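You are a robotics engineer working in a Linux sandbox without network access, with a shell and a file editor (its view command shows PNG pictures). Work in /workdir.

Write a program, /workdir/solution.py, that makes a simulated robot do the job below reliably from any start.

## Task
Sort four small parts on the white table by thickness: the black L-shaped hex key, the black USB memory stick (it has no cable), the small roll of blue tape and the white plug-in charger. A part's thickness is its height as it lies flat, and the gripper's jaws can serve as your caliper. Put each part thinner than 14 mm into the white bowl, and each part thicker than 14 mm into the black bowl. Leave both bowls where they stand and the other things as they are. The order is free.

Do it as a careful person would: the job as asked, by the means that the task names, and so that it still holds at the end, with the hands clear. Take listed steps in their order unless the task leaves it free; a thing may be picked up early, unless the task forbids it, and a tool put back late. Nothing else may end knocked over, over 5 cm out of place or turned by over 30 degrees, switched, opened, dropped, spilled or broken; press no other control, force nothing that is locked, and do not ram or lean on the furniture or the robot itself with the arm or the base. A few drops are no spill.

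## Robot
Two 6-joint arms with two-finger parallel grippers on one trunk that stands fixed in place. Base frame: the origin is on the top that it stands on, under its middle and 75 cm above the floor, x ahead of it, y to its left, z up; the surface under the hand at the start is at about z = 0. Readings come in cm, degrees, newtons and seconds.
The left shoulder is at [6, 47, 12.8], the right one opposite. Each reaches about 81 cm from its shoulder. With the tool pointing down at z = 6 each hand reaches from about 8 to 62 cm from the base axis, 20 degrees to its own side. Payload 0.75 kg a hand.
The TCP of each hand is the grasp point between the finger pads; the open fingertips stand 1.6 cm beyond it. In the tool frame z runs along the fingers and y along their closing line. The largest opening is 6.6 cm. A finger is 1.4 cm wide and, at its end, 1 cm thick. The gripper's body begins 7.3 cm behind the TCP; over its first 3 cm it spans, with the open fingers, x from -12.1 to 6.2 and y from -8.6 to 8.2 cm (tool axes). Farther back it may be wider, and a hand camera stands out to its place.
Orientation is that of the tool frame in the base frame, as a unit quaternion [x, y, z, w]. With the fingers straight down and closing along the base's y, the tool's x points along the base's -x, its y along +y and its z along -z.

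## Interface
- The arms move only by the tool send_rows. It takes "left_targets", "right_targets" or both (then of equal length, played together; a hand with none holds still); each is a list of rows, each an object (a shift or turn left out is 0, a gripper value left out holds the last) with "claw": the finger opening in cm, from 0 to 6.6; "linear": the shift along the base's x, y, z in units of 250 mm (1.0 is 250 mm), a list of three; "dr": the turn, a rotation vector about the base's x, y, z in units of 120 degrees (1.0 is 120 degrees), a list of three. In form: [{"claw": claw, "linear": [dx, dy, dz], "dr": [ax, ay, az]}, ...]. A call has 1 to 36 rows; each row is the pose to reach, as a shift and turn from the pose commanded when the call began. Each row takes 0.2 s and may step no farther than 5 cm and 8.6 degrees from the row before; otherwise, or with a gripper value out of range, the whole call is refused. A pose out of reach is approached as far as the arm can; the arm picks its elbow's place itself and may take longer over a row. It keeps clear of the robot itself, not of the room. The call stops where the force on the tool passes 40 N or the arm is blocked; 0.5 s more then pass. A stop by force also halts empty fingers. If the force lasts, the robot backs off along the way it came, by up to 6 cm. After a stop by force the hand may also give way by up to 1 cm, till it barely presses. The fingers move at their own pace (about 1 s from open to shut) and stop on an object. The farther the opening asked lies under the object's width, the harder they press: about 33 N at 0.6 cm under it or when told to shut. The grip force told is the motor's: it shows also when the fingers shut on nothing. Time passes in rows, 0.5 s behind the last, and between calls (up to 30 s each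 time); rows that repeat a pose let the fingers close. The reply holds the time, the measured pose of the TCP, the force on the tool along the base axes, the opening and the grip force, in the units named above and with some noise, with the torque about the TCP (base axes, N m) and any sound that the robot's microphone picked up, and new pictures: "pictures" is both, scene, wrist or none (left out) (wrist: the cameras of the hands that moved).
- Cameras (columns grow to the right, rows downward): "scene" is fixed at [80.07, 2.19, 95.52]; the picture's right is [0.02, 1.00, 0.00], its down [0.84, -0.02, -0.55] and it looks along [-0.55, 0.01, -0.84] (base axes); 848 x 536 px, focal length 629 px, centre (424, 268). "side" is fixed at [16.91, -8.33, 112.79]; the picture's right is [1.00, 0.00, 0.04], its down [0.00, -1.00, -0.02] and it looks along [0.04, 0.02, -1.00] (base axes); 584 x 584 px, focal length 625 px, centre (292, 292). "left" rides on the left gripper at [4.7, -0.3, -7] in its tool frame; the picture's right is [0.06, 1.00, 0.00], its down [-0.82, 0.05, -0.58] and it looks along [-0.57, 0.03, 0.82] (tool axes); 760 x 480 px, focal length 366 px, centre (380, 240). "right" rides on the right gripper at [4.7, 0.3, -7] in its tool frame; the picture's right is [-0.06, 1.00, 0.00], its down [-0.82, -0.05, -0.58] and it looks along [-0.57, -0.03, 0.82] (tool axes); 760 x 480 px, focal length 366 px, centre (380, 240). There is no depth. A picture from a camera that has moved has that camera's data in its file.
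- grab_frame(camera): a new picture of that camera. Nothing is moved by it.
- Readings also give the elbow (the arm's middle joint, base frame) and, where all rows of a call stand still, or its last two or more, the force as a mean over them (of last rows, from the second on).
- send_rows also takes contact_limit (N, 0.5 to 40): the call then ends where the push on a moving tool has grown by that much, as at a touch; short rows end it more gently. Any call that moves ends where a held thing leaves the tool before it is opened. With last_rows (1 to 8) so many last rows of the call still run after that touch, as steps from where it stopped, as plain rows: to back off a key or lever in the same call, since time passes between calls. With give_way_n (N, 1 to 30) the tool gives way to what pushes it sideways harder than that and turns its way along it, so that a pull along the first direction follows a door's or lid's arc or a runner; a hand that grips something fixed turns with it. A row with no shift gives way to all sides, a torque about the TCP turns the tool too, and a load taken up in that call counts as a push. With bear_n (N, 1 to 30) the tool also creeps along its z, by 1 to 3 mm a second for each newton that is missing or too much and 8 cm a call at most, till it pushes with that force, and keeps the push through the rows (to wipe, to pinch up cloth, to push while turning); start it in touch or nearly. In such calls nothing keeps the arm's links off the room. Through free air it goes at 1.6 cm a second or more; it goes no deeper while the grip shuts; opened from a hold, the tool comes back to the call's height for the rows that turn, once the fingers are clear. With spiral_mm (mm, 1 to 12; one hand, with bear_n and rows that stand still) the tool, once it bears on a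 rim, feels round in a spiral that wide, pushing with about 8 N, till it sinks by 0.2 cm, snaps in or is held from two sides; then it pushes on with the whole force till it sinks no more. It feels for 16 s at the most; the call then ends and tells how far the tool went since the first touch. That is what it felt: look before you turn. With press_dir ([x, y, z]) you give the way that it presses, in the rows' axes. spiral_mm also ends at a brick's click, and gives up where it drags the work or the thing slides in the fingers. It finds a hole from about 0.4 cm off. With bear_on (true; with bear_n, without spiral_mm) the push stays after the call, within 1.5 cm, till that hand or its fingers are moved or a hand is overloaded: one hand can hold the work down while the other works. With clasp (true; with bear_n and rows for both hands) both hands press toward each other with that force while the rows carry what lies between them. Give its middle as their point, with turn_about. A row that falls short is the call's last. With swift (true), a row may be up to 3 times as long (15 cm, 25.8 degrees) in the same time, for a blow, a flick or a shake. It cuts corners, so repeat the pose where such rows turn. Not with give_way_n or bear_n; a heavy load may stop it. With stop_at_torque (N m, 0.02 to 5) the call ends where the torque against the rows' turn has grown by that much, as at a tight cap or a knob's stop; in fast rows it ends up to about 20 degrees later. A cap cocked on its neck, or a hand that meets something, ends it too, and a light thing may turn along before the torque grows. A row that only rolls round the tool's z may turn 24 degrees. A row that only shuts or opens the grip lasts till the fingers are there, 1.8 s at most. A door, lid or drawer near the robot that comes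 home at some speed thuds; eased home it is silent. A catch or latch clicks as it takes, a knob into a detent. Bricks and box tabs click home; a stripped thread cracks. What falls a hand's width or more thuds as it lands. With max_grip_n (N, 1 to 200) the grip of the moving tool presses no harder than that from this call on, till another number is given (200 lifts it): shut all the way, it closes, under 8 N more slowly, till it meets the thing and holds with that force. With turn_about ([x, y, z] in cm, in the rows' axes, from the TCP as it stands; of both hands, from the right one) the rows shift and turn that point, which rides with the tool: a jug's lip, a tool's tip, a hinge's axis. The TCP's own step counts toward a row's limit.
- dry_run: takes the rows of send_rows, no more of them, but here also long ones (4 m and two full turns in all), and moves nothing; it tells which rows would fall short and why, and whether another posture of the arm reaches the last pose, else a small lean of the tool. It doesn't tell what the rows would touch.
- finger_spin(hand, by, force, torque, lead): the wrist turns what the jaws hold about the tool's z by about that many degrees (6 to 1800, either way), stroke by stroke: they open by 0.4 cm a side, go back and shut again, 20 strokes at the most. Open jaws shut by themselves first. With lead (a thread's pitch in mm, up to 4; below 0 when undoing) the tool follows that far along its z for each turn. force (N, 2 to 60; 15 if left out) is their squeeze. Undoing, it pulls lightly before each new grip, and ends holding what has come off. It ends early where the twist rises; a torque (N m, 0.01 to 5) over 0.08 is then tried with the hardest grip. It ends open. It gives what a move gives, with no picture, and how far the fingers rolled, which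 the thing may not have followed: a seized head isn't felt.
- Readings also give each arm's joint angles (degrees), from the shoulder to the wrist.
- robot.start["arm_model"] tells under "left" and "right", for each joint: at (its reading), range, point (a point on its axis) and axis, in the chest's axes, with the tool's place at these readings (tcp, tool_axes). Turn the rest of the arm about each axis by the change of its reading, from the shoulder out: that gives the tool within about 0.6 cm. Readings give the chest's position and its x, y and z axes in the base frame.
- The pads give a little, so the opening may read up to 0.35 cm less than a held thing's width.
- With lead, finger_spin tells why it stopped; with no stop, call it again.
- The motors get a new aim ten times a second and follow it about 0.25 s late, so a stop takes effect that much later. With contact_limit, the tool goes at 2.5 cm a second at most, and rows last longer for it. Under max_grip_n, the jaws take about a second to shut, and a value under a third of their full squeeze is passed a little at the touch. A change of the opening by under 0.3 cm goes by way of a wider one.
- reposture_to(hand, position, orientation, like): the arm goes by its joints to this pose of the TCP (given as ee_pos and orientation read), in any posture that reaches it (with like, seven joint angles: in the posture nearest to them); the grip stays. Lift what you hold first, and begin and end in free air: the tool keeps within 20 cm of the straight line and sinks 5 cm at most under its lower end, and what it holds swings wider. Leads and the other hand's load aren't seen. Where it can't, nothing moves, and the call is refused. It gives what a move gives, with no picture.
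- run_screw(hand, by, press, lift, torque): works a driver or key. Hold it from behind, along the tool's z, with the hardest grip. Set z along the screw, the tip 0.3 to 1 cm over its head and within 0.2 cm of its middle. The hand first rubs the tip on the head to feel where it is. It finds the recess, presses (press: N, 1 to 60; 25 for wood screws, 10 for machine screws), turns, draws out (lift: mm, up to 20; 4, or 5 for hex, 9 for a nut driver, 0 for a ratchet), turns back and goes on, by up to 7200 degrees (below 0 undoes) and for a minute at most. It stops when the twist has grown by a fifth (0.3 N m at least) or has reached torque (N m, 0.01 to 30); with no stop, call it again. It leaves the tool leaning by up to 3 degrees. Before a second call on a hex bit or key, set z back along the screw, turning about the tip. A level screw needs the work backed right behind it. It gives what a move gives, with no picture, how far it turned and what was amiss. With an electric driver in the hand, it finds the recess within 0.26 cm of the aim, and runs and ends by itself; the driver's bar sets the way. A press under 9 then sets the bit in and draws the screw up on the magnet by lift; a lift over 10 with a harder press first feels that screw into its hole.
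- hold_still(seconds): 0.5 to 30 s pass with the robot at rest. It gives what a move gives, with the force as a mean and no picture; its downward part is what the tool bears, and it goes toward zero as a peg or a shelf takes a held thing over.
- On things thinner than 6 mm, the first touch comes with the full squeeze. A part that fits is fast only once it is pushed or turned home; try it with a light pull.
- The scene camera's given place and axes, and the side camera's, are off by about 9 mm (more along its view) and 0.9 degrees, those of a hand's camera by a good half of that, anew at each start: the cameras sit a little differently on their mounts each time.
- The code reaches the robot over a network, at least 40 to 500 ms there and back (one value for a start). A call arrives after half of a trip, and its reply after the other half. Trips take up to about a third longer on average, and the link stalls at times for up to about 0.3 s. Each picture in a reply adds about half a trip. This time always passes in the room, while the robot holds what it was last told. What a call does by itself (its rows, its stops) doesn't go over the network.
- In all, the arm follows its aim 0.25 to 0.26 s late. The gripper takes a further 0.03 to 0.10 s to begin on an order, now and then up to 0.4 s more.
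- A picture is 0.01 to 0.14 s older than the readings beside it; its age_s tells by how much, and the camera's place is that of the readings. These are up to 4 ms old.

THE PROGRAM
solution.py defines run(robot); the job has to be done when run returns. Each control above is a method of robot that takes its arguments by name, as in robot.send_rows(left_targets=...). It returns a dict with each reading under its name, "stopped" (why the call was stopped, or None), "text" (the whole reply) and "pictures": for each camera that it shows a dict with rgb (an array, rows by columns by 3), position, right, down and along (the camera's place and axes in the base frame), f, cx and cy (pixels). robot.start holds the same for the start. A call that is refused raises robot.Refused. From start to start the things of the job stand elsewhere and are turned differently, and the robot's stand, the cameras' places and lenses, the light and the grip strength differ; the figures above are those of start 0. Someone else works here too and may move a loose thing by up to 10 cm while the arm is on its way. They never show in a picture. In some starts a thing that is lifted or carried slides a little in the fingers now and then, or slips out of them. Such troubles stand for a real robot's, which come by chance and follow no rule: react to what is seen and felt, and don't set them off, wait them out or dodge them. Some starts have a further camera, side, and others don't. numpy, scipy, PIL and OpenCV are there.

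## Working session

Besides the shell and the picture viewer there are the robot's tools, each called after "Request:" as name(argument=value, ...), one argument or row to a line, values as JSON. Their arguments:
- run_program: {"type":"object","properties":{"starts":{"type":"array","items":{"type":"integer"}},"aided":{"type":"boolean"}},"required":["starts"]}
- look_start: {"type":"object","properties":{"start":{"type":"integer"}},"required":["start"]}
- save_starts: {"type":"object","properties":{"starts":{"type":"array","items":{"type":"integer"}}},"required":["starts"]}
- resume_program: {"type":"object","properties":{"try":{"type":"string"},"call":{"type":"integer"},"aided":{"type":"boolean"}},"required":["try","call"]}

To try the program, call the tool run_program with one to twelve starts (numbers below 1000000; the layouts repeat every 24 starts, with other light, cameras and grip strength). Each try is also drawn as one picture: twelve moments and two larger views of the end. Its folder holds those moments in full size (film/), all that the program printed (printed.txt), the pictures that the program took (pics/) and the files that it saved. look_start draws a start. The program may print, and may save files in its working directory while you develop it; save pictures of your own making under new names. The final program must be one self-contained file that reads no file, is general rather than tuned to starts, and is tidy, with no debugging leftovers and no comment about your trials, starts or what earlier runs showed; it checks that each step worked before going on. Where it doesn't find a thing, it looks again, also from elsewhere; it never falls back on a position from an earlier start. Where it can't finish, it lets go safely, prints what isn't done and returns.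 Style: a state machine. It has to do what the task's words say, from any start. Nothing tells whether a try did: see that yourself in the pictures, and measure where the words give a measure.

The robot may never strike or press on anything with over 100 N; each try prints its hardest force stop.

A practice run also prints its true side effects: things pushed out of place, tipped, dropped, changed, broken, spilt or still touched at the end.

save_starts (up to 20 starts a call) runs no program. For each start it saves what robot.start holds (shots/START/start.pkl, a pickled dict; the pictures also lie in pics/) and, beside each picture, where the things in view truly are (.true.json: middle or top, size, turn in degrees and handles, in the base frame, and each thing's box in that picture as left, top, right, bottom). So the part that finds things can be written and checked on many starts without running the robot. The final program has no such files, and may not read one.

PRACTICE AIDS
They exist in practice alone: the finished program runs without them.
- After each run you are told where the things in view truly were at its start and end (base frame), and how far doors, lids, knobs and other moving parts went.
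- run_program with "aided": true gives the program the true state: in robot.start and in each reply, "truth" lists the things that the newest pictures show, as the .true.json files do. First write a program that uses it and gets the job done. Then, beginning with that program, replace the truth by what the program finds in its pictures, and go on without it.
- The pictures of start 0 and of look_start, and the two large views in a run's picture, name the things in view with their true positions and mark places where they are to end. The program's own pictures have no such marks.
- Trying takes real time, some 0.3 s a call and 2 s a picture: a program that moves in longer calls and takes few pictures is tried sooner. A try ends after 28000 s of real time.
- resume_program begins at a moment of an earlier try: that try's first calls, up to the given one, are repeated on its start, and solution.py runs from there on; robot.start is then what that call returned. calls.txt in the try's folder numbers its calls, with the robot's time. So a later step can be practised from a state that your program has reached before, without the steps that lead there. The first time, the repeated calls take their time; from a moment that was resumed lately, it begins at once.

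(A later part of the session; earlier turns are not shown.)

View /workdir/dev/m0.jpg

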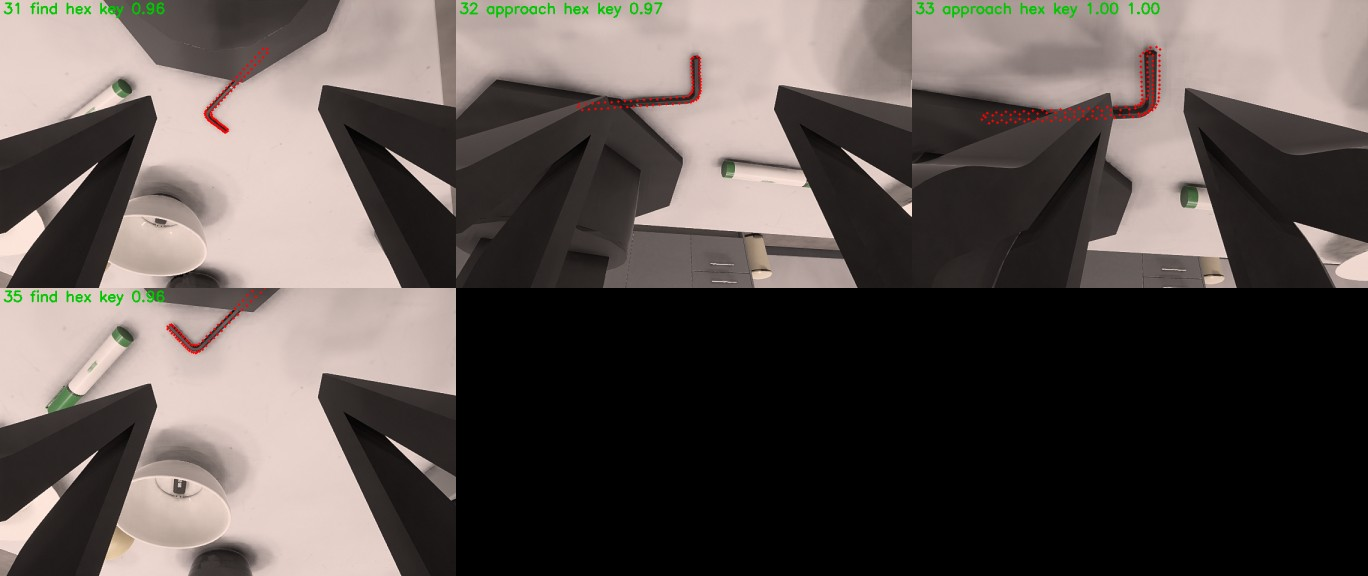

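View /workdir/runs/009_start4/film.png

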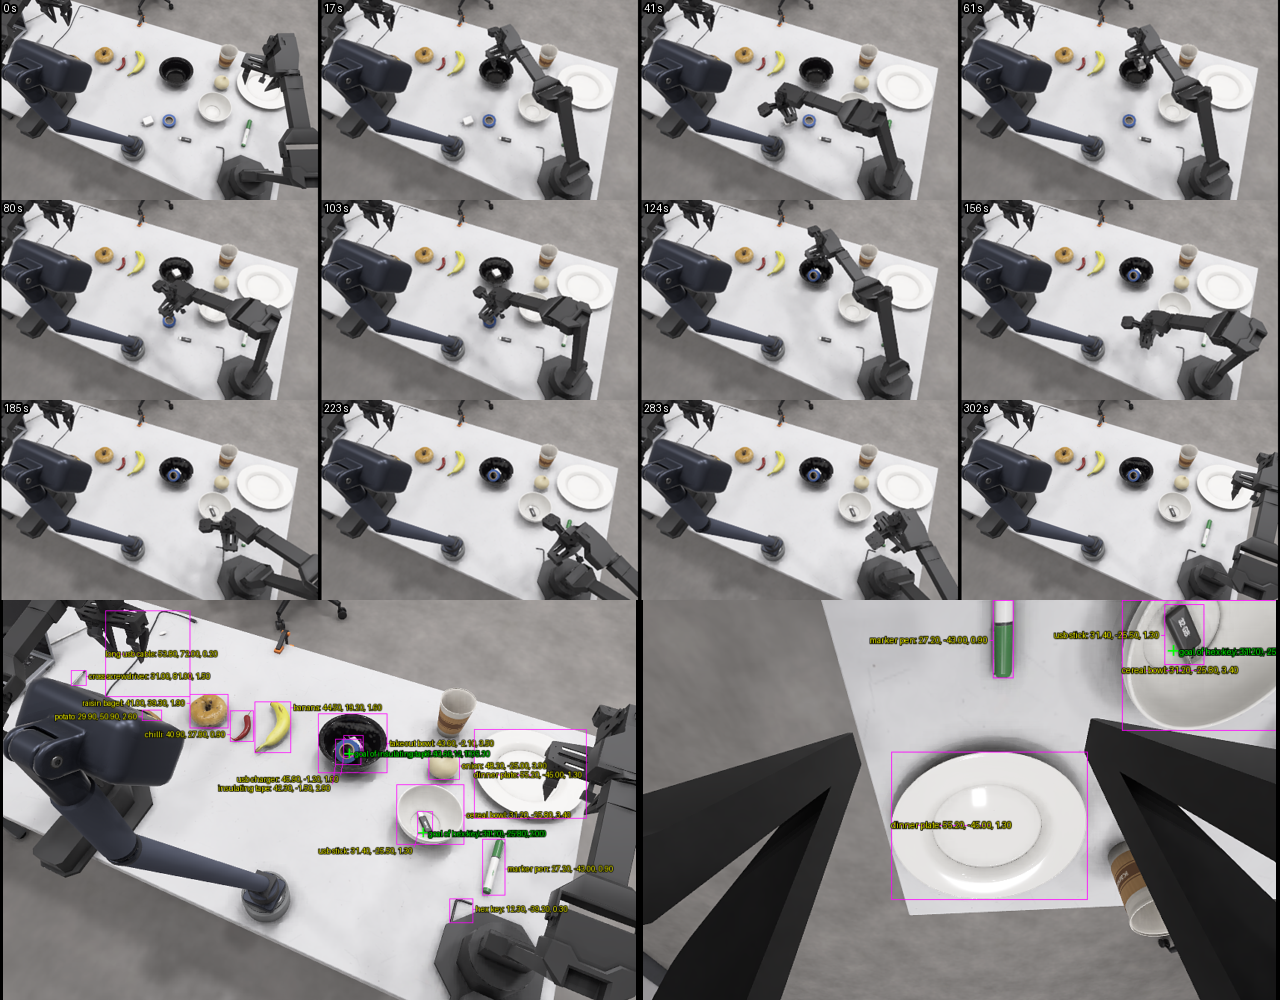

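```bash
cd /workdir; cat dev/build.sh; wc -l dev/m_*.py; cat dev/m_head.py dev/m_motion.py
```

```text
#!/bin/bash
cd /workdir
cat dev/m_head.py dev/m_motion.py dev/m_view.py dev/m_find.py dev/m_job.py > solution.py
if [ "$1" != final ]; then cat dev/wrap.py >> solution.py; echo "DROP_SIDE=${DROP_SIDE:-False}" >> solution.py; [ -n "$1" ] && cat "$1" >> solution.py; fi
python3 -c "import solution" && rm -rf __pycache__
  250 dev/m_find.py
   14 dev/m_head.py
  579 dev/m_job.py
  278 dev/m_motion.py
  112 dev/m_view.py
 1233 total
"""Sorts four small parts into two bowls by their measured thickness.

The fixed cameras give leads, a hand camera confirms them and guides the hand, and the jaws
take the measure. Lengths are in cm and angles in degrees, in the base frame unless noted.
"""
import itertools
from collections import Counter
from dataclasses import dataclass, field
from enum import Enum, auto

import cv2
import numpy as np
from scipy import fft, ndimage
from scipy.spatial.transform import Rotation

# --------------------------------------------------------------------------------------
# Poses and the room that the hand needs
# --------------------------------------------------------------------------------------

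FINGERS_DOWN = Rotation.from_quat([0, 1, 0, 0])
MAX_GAP = 6.6
TIPS = np.array([0, 0, 1.6])        # these three in the tool frame
WRIST = np.array([0, 0, -20.0])
LENS = np.array([4.7, 0, -7.0])
REACH = 58.5                        # shoulder to wrist, with the elbow still bent
MAX_ROLL = 155.0                    # the wrist's turn against the arm's heading


def wrap(angle):
    return (angle + 180.0) % 360.0 - 180.0


def unit(angle):
    return np.array([np.cos(np.radians(angle)), np.sin(np.radians(angle))])


def bearing(vector):
    return float(np.degrees(np.arctan2(vector[1], vector[0])))


def spin(angle):
    """The plane rotation by this angle, for row vectors."""
    return np.array([unit(angle), unit(angle + 90)])


def apart(a, b):
    """The distance between two places as seen from above."""
    return float(np.hypot(a[0] - b[0], a[1] - b[1]))


@dataclass
class Pose:
    """A TCP pose. The hand camera faces along yaw; the fingertips lean toward lean."""
    place: np.ndarray
    yaw: float
    lean: np.ndarray = field(default_factory=lambda: np.zeros(2))

    def __post_init__(self):
        self.place = np.array(self.place, float)
        self.turn = (Rotation.from_rotvec([self.lean[1], -self.lean[0], 0], degrees=True)
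                     * Rotation.from_rotvec([0, 0, self.yaw], degrees=True) * FINGERS_DOWN)
        self.axes = self.turn.as_matrix()

    @staticmethod
    def read(place, quaternion):
        turn = Rotation.from_quat(quaternion)
        fingers = turn.apply([0, 0, 1])
        lean = np.degrees(np.arccos(np.clip(-fingers[2], -1, 1))) * unit(bearing(fingers))
        upright = Rotation.from_rotvec([-lean[1], lean[0], 0], degrees=True) * turn
        return Pose(place, bearing(upright.apply([-1, 0, 0])), lean)

    def point(self, in_tool):
        return self.place + np.asarray(in_tool) @ self.axes.T

    def shifted(self, by):
        return Pose(self.place + by, self.yaw, self.lean)

    def raised(self, by):
        return self.shifted([0, 0, by])

    def at_least(self, height):
        return self.raised(max(0.0, height - self.place[2]))

    def tip_height(self, gap):
        """The height of the lowest corner of the fingertips."""
        corners = [TIPS + (x, y, 0) for x in (-0.4, 0.4) for y in (-gap / 2, gap / 2)]
        return float(self.point(corners)[:, 2].min())


def hand_points(gap):
    """Points on the skin of the fingers, the rail, the camera mounts and the wrist (tool frame)."""
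    points = []
    for z, width, thickness in ((1.6, 0.5, 0.3), (0, 0.8, 1.0), (-2.5, 1.4, 1.8), (-5, 2.0, 2.6)):
        points += [(x, side * (gap / 2 + y), z)
                   for x in (-width, width) for side in (-1, 1) for y in (0, thickness)]
    points += itertools.product((-3, 0, 3), (-8.6, -6, -3, 0, 3, 6, 8.6), (-7.5, -10.3))
    points += itertools.product((-12.1, -9, -6), (-3, 0, 3), (-8.5, -12))
    points += itertools.product((4.6, 6.2), (-1.2, 1.2), (-7, -9))
    points += itertools.product((-3, 3), (-3, 3), (-14, -20))
    return np.array(points, float)


@dataclass
class Post:
    """An upright round obstacle; its radius runs from foot to top."""
    centre: np.ndarray
    foot: float
    top: float
    height: float
    hollow: bool = False

    def distance(self, points):
        radial = np.linalg.norm(points[..., :2] - self.centre, axis=-1)
        wall = np.array([self.top - self.foot, self.height])
        offset = np.stack([radial - self.foot, points[..., 2]], axis=-1)
        along = np.clip(offset @ wall / (wall @ wall), 0, 1)
        to_wall = np.linalg.norm(offset - along[..., None] * wall, axis=-1)
        if self.hollow:
            return to_wall
        inside = offset[..., 0] < wall[0] * np.clip(points[..., 2] / self.height, 0, 1)
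        return np.where(inside, np.maximum(points[..., 2] - self.height, -to_wall), to_wall)


@dataclass
class Rod:
    """An obstacle round a line segment."""
    start: np.ndarray
    end: np.ndarray
    radius: float

    def distance(self, points):
        line = self.end - self.start
        along = np.clip((points - self.start) @ line / (line @ line), 0, 1)
        return np.linalg.norm(points - self.start - along[..., None] * line, axis=-1) - self.radius


def robot_body(shoulders):
    """The robot's fixed parts: the mast with its foot, and the arms' bases."""
    body = [Post(np.zeros(2), 4.9, 4.9, 4.5), Post(np.zeros(2), 4.2, 2.2, 10.5),
            Rod(np.array([0, 0, 8.0]), np.array([-17, 0, 60.0]), 1.8)]
    for shoulder in shoulders:
        body += [Post(shoulder[:2], 10.0, 10.0, 1.0), Post(shoulder[:2], 7.0, 7.0, 9.0),
                 Post(shoulder[:2], 7.0, 4.0, 17.0)]
    return body


def clearance(poses, points, obstacles):
    """For each pose, the least distance from these tool-frame points to any obstacle."""
    cloud = np.array([pose.point(points) for pose in poses])
    return np.min([np.full(len(poses), 99.0)]
                  + [obstacle.distance(cloud).min(axis=1) for obstacle in obstacles], axis=0)


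def hidden(eye, points, obstacles):
    """Which of the points an obstacle hides from the eye."""
    rays = points + np.geomspace(0.003, 1, 40)[:, None, None] * (eye - points)
    return np.any([obstacle.distance(rays) < 0 for obstacle in obstacles], axis=(0, 1))


# --------------------------------------------------------------------------------------
# One arm
# --------------------------------------------------------------------------------------

class Setback(Exception):
    """A step did not work out."""


class Arm:
    def __init__(self, robot, name):
        self.robot, self.name = robot, name
        start = robot.start
        self.shoulder = np.add(start["arm_model"][name]["point"][1], start["chest position"])
        self.reply = start
        self.aim = self.pose            # the pose last commanded
        self.mount = np.zeros(3)        # how far the camera sits off its given place (tool frame)

    @property
    def pose(self):
        return Pose.read(self.reply[self.name + "_ee_pos"], self.reply[self.name + "_orientation"])

    @property
    def gap(self):
        return self.reply[self.name + "_finger_gap"]

    def heading(self, place):
        return bearing(place[:2] - self.shoulder[:2])

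    def roll(self, pose):
        return wrap(pose.yaw - self.heading(pose.place))

    def stretch(self, pose):
        return float(np.linalg.norm(pose.point(WRIST) - self.shoulder))

    def eased(self, pose):
        """The pose, with the fingers leaning outward as far as the reach demands."""
        outward = unit(self.heading(pose.place))
        while self.stretch(pose) > REACH and pose.lean @ outward < 40:
            pose = Pose(pose.place, pose.yaw, pose.lean + 3 * outward)
        return pose

    def between(self, a, b, step):
        """Evenly spaced poses after a up to b, swinging round the shoulder."""
        def polar(pose):
            heading = self.heading(pose.place)
            return np.r_[apart(pose.place, self.shoulder), heading, pose.place[2],
                         self.roll(pose), pose.lean @ spin(-heading)]

        first, change = polar(a), polar(b) - polar(a)
        arc = np.radians(change[1]) * max(first[0], first[0] + change[0])
        length = np.linalg.norm([change[0], arc, change[2]])
        turn = abs(change[1] + change[3]) + np.linalg.norm(change[4:]) + 0.7 * abs(change[1])
        count = int(np.ceil(max(length / step, turn / 8.0, 1)))
        poses = []
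        for share in np.arange(1, count + 1) / count:
            radius, heading, z, roll, *lean = first + share * change
            place = np.r_[self.shoulder[:2] + radius * unit(heading), z]
            poses.append(Pose(place, heading + roll, lean @ spin(heading)))
        return poses

    def path(self, waypoints, step=4.0):
        corners = [self.aim, *waypoints]
        return [pose for a, b in zip(corners, corners[1:]) for pose in self.between(a, b, step)]

    def rows(self, poses, gap):
        claw = {} if gap is None else {"claw": float(np.clip(gap, 0, MAX_GAP))}
        rows = [{"linear": ((pose.place - self.aim.place) / 25).tolist(),
                 "dr": ((pose.turn * self.aim.turn.inv()).as_rotvec(degrees=True) / 120).tolist(),
                 **claw} for pose in poses]
        return {self.name + "_targets": rows}

    def send(self, poses, gap=None):
        """Plays the poses, in calls short enough to turn by less than half a turn."""
        for first in range(0, len(poses), 21):
            batch = poses[first:first + 21]
            try:
                self.reply = self.robot.send_rows(**self.rows(batch, gap))
            except self.robot.Refused as refusal:
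                raise Setback(f"a move was refused: {refusal}") from refusal
            if self.reply["stopped"] or "out of reach" in self.reply["text"]:
                self.aim = self.pose
                raise Setback(f"a move ended early: {self.reply['stopped'] or 'out of reach'}")
            self.aim = batch[-1]
        if np.linalg.norm(self.aim.place - self.pose.place) > 3.5:
            self.aim = self.pose

    def move(self, *waypoints, gap=None, step=4.0):
        poses = self.path(waypoints, step)
        self.send(poses + poses[-1:], gap)

    def nudge(self, target, gap=None):
        """Moves by the difference between the target and the measured pose."""
        now = self.pose
        self.move(Pose(self.aim.place + target.place - now.place,
                       self.aim.yaw + wrap(target.yaw - now.yaw),
                       self.aim.lean + target.lean - now.lean), gap=gap, step=1.5)

    def set_gap(self, gap):
        self.send([self.aim] * 2, gap)

    def touch(self, target):
        """Sinks toward the target in small steps till the fingertips rest; returns their height.

        They rest when the hand lags behind a step and the upward force passes the joints' friction.
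        """
        fine = np.interp(apart(target.place, self.shoulder), (18, 40), (0.18, 0.3))
        friction, lag = 6.0, 0.0
        while True:
            before = self.pose.place
            above = before[2] - target.place[2]
            if above < -1.2:
                raise Setback("the fingertips met nothing")
            step = 0.7 if above > 1.3 and not lag else fine
            aside = 0.7 * (target.place - before)[:2] * (above > 0.6 and not lag)
            self.move(self.aim.shifted([*aside, -step]))
            sunk = before[2] - self.pose.place[2]
            force = self.reply[self.name + "_force"][2]
            lag = lag + step - sunk if sunk < 0.75 * step and force > friction + 2 else 0.0
            if lag and sunk < 0.35 * step and force > friction + 6:
                height = self.pose.tip_height(self.gap)
                self.move(self.aim.raised(lag))
                return height
            if sunk > 0.9 * step:
                friction = max(friction, force)

    def can_reach(self, waypoints, gap):
        """Asks the robot whether it can run through these poses without meeting itself."""
        poses = self.path(waypoints, step=12.0)
        poses = poses[::-1][::len(poses) // 36 + 1][::-1]
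        try:
            return "fall short" not in self.robot.dry_run(**self.rows(poses, gap))["text"]
        except self.robot.Refused:
            return False
```

```bash
cd /workdir; cat dev/m_view.py dev/m_find.py
```

```text
# --------------------------------------------------------------------------------------
# Pictures
# --------------------------------------------------------------------------------------

def sample(image, pixels, border=cv2.BORDER_REPLICATE):
    """The image's values at these pixels (column, row)."""
    where = np.clip(pixels, -9, 9999).astype(np.float32).reshape(-1, pixels.shape[-2], 2)
    values = cv2.remap(image, where, None, cv2.INTER_LINEAR, borderMode=border)
    return values.reshape(pixels.shape[:-1] + image.shape[2:])


def finger_edge(side, gap):
    """The corners of one finger's outline as the hand camera sees it (tool frame)."""
    corners = np.array([[1.28, 1.42, -1.0], [0.77, 0.2, 1.62], [0.77, 0, 1.62],
                        [-0.21, 0, 1.62], [-1.19, 0.27, -1.0]])
    corners[:, 1] = side * (corners[:, 1] + gap / 2)
    return corners


class View:
    """A picture with its camera. A hand camera's view also knows where the fingers are."""

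    def __init__(self, picture, body, hand=None, gap=MAX_GAP, mount=(0, 0, 0)):
        self.body, self.hand, self.gap = body, hand, gap
        self.axes = np.array([picture["right"], picture["down"], picture["along"]], float)
        self.position = np.array(picture["position"], float)
        self.focal = picture["f"]
        self.centre = np.array([picture["cx"], picture["cy"]]) - 0.5
        rgb = cv2.GaussianBlur(np.asarray(picture["rgb"], np.float32), (0, 0), 0.8)
        self.free = np.ones(rgb.shape[:2], np.float32)
        if hand is not None:
            self.position += hand.axes @ mount
            self.cover_fingers()
        grey = rgb.mean(axis=2)
        low, high = np.percentile(grey[self.free > 0], [70, 90])
        table = np.median(rgb[(grey >= low) & (grey <= high) & (self.free > 0)], axis=0)
        red, green, blue = cv2.split(rgb / np.maximum(table, 1))
        low, high = np.minimum(np.minimum(red, green), blue), np.maximum(np.maximum(red, green), blue)
        warmth = (red - blue) / (red + blue + 0.1)
        neutral = high - low < 0.12
        self.channels = {"dark": -np.log(high + 0.05), "white": np.log(low + 0.05),
                         "blue": np.clip(-warmth, 0, 0.4),
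                         "cream": np.clip(cv2.GaussianBlur(warmth, (0, 0), 1.5), -0.02, 0.04)}
        masks = {"dark": neutral & (high < 0.68), "white": neutral & (low > 0.6),
                 "blue": warmth < -0.17, "cream": (high - low < 0.16) & (low > 0.6)}
        self.masks = {name: mask.astype(np.float32) for name, mask in masks.items()}

    def project(self, points):
        seen = (points - self.position) @ self.axes.T
        return self.centre + self.focal * seen[..., :2] / np.maximum(seen[..., 2:], 1e-3)

    def sees(self, pixels):
        return sample(self.free, pixels, cv2.BORDER_CONSTANT) > 0.99

    def share(self, channel, points):
        """The share of these points, of those in view, that have the channel's colour."""
        pixels = self.project(points)
        seen = self.sees(pixels)
        return float(sample(self.masks[channel], pixels)[seen].sum() / max(seen.sum(), 1))

    def cover_fingers(self):
        for side in (-1, 1):
            _, _, near, far, root = self.project(self.hand.point(finger_edge(side, self.gap)))
            outward = np.array([side, 0])
            corners = [near + 900 * outward + [0, 130], near - 5 * outward - [0, 5],
                       far - 5 * outward, far + 9 * (root - far) - 5 * outward, [380 + 2000 * side, 2000]]
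            cv2.fillPoly(self.free, [np.round(corners).astype(np.int32)], 0)

    def cover(self, points):
        """Leaves out what lies behind these points, such as a thing in the fingers."""
        hull = cv2.convexHull(np.round(self.project(points)).astype(np.int32))
        cv2.fillPoly(self.free, [hull], 0)
        cv2.polylines(self.free, [hull], True, 0, 30)

    def plan(self, image, corner, size, height, scale):
        """The image as seen from above on a level plane; rows run along y, columns along x."""
        camera = np.array([[self.focal, 0, self.centre[0]], [0, self.focal, self.centre[1]], [0, 0, 1]])
        plane = np.column_stack([[1 / scale, 0, 0], [0, 1 / scale, 0],
                                 np.r_[corner, height] - self.position])
        shape = tuple(int(n) for n in np.multiply(size, scale))
        warped = cv2.warpPerspective(image, camera @ self.axes @ plane, shape,
                                     flags=cv2.INTER_LINEAR | cv2.WARP_INVERSE_MAP)
        a, b, c = self.axes[2] @ plane
        warped[a * np.arange(shape[0]) + b * np.arange(shape[1])[:, None] + c < 1] = 0
        return warped


def find_mount(views):
    """How far a hand camera sits off its given place (tool frame), from the fingers' outline."""
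    def contrast(view, offsets, width):
        points, runs = [], []
        for side in (-1, 1):
            corners = finger_edge(side, view.gap)
            for first in (0, 2, 3):
                run = corners[first + 1] - corners[first]
                points += [corners[first] + share * run for share in np.linspace(0.05, 0.95, 9)]
                runs += [-side * run] * 9
        points = np.array(points) - offsets[:, None]
        pixels = view.project(view.hand.point(points))
        run = view.project(view.hand.point(points + 0.01 * np.array(runs))) - pixels
        out = width * run[..., ::-1] * [1, -1] / np.linalg.norm(run, axis=-1, keepdims=True)
        dark = view.channels["dark"]
        return np.tanh((sample(dark, pixels - out) - sample(dark, pixels + out)) / 0.7).mean(axis=1)

    best = np.zeros(3)
    for span, count, width in ((1.8, 19, 6.0), (0.25, 9, 3.0), (0.08, 7, 1.5)):
        offsets = best + np.array(list(itertools.product(np.linspace(-span, span, count), repeat=3)))
        scores = np.mean([contrast(view, offsets, width) for view in views], axis=0)
        best = offsets[np.argmax(scores)]
    return best


# --------------------------------------------------------------------------------------
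# The things of the job, and finding them by their outlines
# --------------------------------------------------------------------------------------

@dataclass
class Grip:
    """Where the jaws take a thing, in its own frame: they close along across, over width."""
    point: tuple
    across: float
    width: float
    cost: float = 0.0


@dataclass
class Look:
    """How a thing looks when it lies one way, in its own frame.

    The outline runs round its top (upper) and its foot (lower); inward points to the side
    where the channel is higher, by at least step. core holds points of the thing's own colour.
    """
    channel: str
    step: float
    upper: np.ndarray
    lower: np.ndarray
    inward: np.ndarray
    core: np.ndarray
    period: float
    grips: list = field(default_factory=list)

    @property
    def height(self):
        return float(self.upper[:, 2].max())

    @property
    def radius(self):
        return float(np.linalg.norm(self.upper[:, :2], axis=1).max())

    @property
    def is_bowl(self):
        return not self.grips


def level(points, z):
    return np.column_stack([points, np.full(len(points), z)])


def circle(radius, count=48):
    return radius * unit(np.arange(count) * 360 / count).T


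def trace(chains):
    """Points along counter-clockwise chains of corners, with their inward normals."""
    points, inward = [], []
    for spacing, *corners in chains:
        for a, b in zip(corners, corners[1:]):
            run = np.subtract(b, a)
            count = max(1, round(np.linalg.norm(run) / spacing))
            points += [a + run * (i + 0.5) / count for i in range(count)]
            inward += [unit(bearing(run) + 90)] * count
    return np.array(points), np.array(inward)


def block_look(channel, step, length, width, foot, top):
    x, y, cut = length / 2, width / 2, 0.12 * width
    points, inward = trace([(0.3, (cut - x, -y), (x - cut, -y)), (0.3, (x, cut - y), (x, y - cut)),
                            (0.3, (x - cut, y), (cut - x, y)), (0.3, (-x, y - cut), (-x, cut - y))])
    return Look(channel, step, level(points, top), level(points, foot), inward,
                level(points * 0.7, top), 180, [Grip((0, 0), 90, width)])


def key_look(side):
    """The hex key, its long leg along x and its short leg toward side * y."""
    points, inward = trace([(0.5, (3.75, 0.27), (-4.75, 0.27), (-4.75, -0.27), (3.9, -0.27)),
                            (0.25, (3.9, -0.27), (4.5, -0.02), (4.75, 0.6), (4.75, 3.3), (4.2, 3.3),
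                             (4.2, 0.75), (3.75, 0.27))])
    points, inward = points * [1, side], inward * [1, side]
    outline = level(points, 0.25)
    grips = [Grip((x, 0), 90, 0.55, 0.4 * abs(x - 1)) for x in (-3.5, -2, -0.5, 1, 2.5)]
    grips.append(Grip((4.48, 2.0 * side), 0, 0.55, 2.0))
    return Look("dark", 0.5, outline, outline, inward, level(points + 0.27 * inward, 0.25), 360, grips)


def tape_look():
    """The roll of tape; it is taken by its wall, with one finger in the hole."""
    outer, inner = circle(3.05, 40), circle(2.0, 20)
    return Look("blue", 0.08, level(np.r_[outer, inner], 1.9), np.r_[level(outer, 0), level(inner, 1.9)],
                np.r_[circle(-1, 40), circle(1, 20)], level(circle(2.5, 24), 1.9), 0,
                [Grip(2.4 * unit(angle), angle, 1.35) for angle in range(0, 360, 20)])


def white_bowl_looks():
    """The white bowl shows by its bright thin rim, and as a disc creamier than the table."""
    rim, disc = level(np.r_[circle(7.7), circle(7.0)], 6.7), level(circle(7.45), 6.7)
    core = level(circle(6, 24), 6.7)
    return [Look("white", 0.03, rim, rim, np.r_[circle(-1), circle(1)], core, 0),
            Look("cream", 0.007, disc, disc, circle(-1), core, 0)]


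def black_bowl_look():
    return Look("dark", 0.4, level(circle(8.5), 6.8), level(circle(5.5), 0.5), circle(-1),
                level(circle(6.8, 24), 6.8), 0)


LOOKS = {
    "hex key": [key_look(1), key_look(-1)],
    "USB stick": [block_look("dark", 0.5, 4.45, 1.8, 0.2, 0.7)],
    "tape": [tape_look()],
    "charger": [block_look("white", 0.09, 4.4, 3.5, 0.4, 2.2)],
    "white bowl": white_bowl_looks(),
    "black bowl": [black_bowl_look()],
}


@dataclass
class Sighting:
    """A thing as found: score tells how well it fits, seen what share of its outline was in view."""
    look: Look
    place: np.ndarray
    yaw: float
    score: float = 0.0
    seen: float = 1.0

    def point(self, own):
        return self.place + np.asarray(own) @ spin(self.yaw)

    @property
    def outline(self):
        return lay_out(self.look.upper, np.r_[self.place, self.yaw, 1])

    @property
    def plain(self):
        """Whether this is beyond doubt."""
        return self.score > 0.74 if self.look.is_bowl else self.score > 0.8 and self.seen > 0.72


def lay_out(points, fits):
    """Own-frame points in the base frame, for one fit (x, y, yaw, size) or for each of many."""
    x, y, yaw, size = np.moveaxis(fits, -1, 0)[..., None]
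    cos, sin = size * np.cos(np.radians(yaw)), size * np.sin(np.radians(yaw))
    return np.stack([x + cos * points[:, 0] - sin * points[:, 1],
                     y + sin * points[:, 0] + cos * points[:, 1], 0 * x + points[:, 2]], axis=-1)


def edge_contrast(view, look, fits, width, shift=0.0):
    """The contrast across each point of the outline, in steps, and which points are in view."""
    image, inward = view.channels[look.channel], level(look.inward, 0)

    def across(outline):
        inner, outer = (view.project(lay_out(outline + (shift + w) * inward, fits))
                        for w in (width, -width))
        seen = view.sees(inner) & view.sees(outer)
        return np.where(seen, sample(image, inner) - sample(image, outer), 0), seen

    contrast, seen = across(look.upper)
    if look.lower is not look.upper:
        upper = lay_out(look.upper, fits)
        facing = np.sum((lay_out(look.upper + inward, fits) - upper) * (view.position - upper), axis=-1) < 0
        contrast = np.where(facing, np.maximum(contrast, across(look.lower)[0]), contrast)
    return contrast / look.step, seen


def propose(view, look, centre, reach, yaws, count):
    """Rough fits: where the edges in a plan view run as the outline does."""
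    scale = 4.0 if look.is_bowl else 5.0 if view.hand is None else 7.0
    margin = int(np.ceil(look.radius * scale)) + 1
    corner, size = centre - reach - margin / scale, 2 * (reach + margin / scale) * np.ones(2)
    plan, free = (view.plan(image, corner, size, look.height, 2 * scale)
                  for image in (view.channels[look.channel], view.free))
    free = cv2.erode(free, np.ones((9, 9)))[::2, ::2] > 0.99
    along_y, along_x = np.gradient(cv2.GaussianBlur(plan, (0, 0), 1.6)[::2, ::2])
    slope = (along_x + 1j * along_y) * free
    shape = [fft.next_fast_len(n) for n in slope.shape]
    spectrum = fft.fft2(slope / np.hypot(np.abs(slope), 0.3 * look.step), shape)
    best, best_yaw = np.full(slope.shape, -1, np.float32), np.zeros(slope.shape)
    for yaw in yaws:
        kernel = np.zeros(shape, np.complex64)
        columns, rows = np.round(look.upper[:, :2] @ spin(yaw) * scale).astype(int).T
        np.add.at(kernel, (-rows, -columns), look.inward @ spin(yaw) @ [1, -1j] / len(rows))
        match = fft.ifft2(spectrum * fft.fft2(kernel)).real[:len(slope), :slope.shape[1]]
        best_yaw[match > best] = yaw
        best = np.maximum(best, match)
    peaks = (best == ndimage.maximum_filter(best, int(1.6 * scale))) & (best > 0.1)
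    rows, columns = np.array(np.nonzero(peaks[margin:-margin, margin:-margin])) + margin
    fits = np.column_stack([corner + np.column_stack([columns, rows]) / scale,
                            best_yaw[rows, columns], np.ones(len(rows))])
    ranked = (fit for fit in fits[np.argsort(-best[rows, columns])]
              if view.share(look.channel, lay_out(look.core, fit)) > 0.4)
    return list(itertools.islice(ranked, count))


def refine(view, look, fit):
    """Fits the outline closely and rates it by its edges, its colour and the bare table round it."""
    pixel = np.linalg.norm(np.r_[fit[:2], look.height] - view.position) / view.focal
    width = max(1.4 * pixel, 0.35 if look.is_bowl else 0.1)
    steps = (-2, -1, 0, 1, 2)
    grid = np.array(list(itertools.product(steps, steps, steps if look.period else [0],
                                           [0] if view.hand is None else steps)))
    for step in (0.25, 0.12, 0.06, 0.03):
        fits = fit + grid * [step, step, np.degrees(step / look.radius), 0.08 * step]
        contrast, _ = edge_contrast(view, look, fits, max(step, width))
        fit = fits[np.argmax(np.tanh(contrast / 2.5).sum(axis=1))]
    slack = look.radius * (0.02 if view.hand is None or look.is_bowl else 0.05)
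    tries = [edge_contrast(view, look, fit, width, shift) for shift in np.linspace(-slack, slack, 5)]
    found = np.clip(np.max([contrast for contrast, _ in tries], axis=0), 0, 1)
    seen = tries[2][1] & ~hidden(view.position, lay_out(look.upper, fit), view.body)
    score = found[seen].sum() / max(seen.sum(), 0.35 * len(seen))
    score *= min(1, view.share(look.channel, lay_out(look.core, fit)) / 0.75)
    if not look.is_bowl and look.channel != "blue":
        bare = max(view.share("white", lay_out((outline - level(look.inward, 0))[seen | ~seen.any()], fit))
                   for outline in (look.upper, look.lower))
        score *= min(1, bare / 0.85) ** 2
    return Sighting(look, fit[:2], float(fit[2]), float(score), float(seen.mean()))


def search(view, name, centre, reach, count=5):
    """Sightings of the thing within reach of centre (along x and y), the best first."""
    sightings = []
    for look in LOOKS[name]:
        yaws = np.arange(0, look.period or 1, 30 / look.radius)
        fits = propose(view, look, np.asarray(centre, float), np.asarray(reach, float), yaws, count)
        sightings += [refine(view, look, fit) for fit in fits]
    return sorted(sightings, key=lambda sighting: -sighting.score)


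def track(view, last, reach):
    """The best fit that lies about as the last sighting did, even if little of it is in view."""
    yaws = last.yaw + np.arange(-12, 13, 4) * bool(last.look.period)
    fits = propose(view, last.look, last.place, np.full(2, reach), np.unique(yaws), 4)
    sightings = [refine(view, last.look, fit) for fit in fits + [np.r_[last.place, last.yaw, 1]]]
    return max(sightings, key=lambda sighting: sighting.score - 0.05 * apart(sighting.place, last.place))


def shows_in_bowl(view, bowl, part):
    """Whether the bowl holds enough of the part's colour, in a patch as broad or as slim as the part."""
    def patch(width):
        return cv2.getStructuringElement(cv2.MORPH_ELLIPSE, (int(width * scale) | 1,) * 2)

    scale, look = 10, LOOKS[part][0]
    inside = np.zeros_like(view.free)
    rim = view.project(level(bowl.place + circle(bowl.look.radius - 1.2), bowl.look.height))
    cv2.fillPoly(inside, [np.round(rim).astype(np.int32)], 1)
    coloured = view.masks[look.channel] * (view.channels["dark"] > 0.7 if look.channel == "dark" else 1)
    found = view.plan((coloured * inside * view.free).astype(np.float32), bowl.place - 9, (18, 18), 2.0, scale)
    found = (found > 0.5).astype(np.uint8)
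    broad = cv2.morphologyEx(found, cv2.MORPH_CLOSE, patch(0.9)) if look.channel == "dark" else found
    broad = cv2.morphologyEx(broad, cv2.MORPH_OPEN, patch(0.8 if look.channel == "blue" else 1.2))
    shown = found & ~cv2.dilate(broad, patch(1.0)) if look.grips[0].width < 1 else broad
    return shown.sum() / scale ** 2
```

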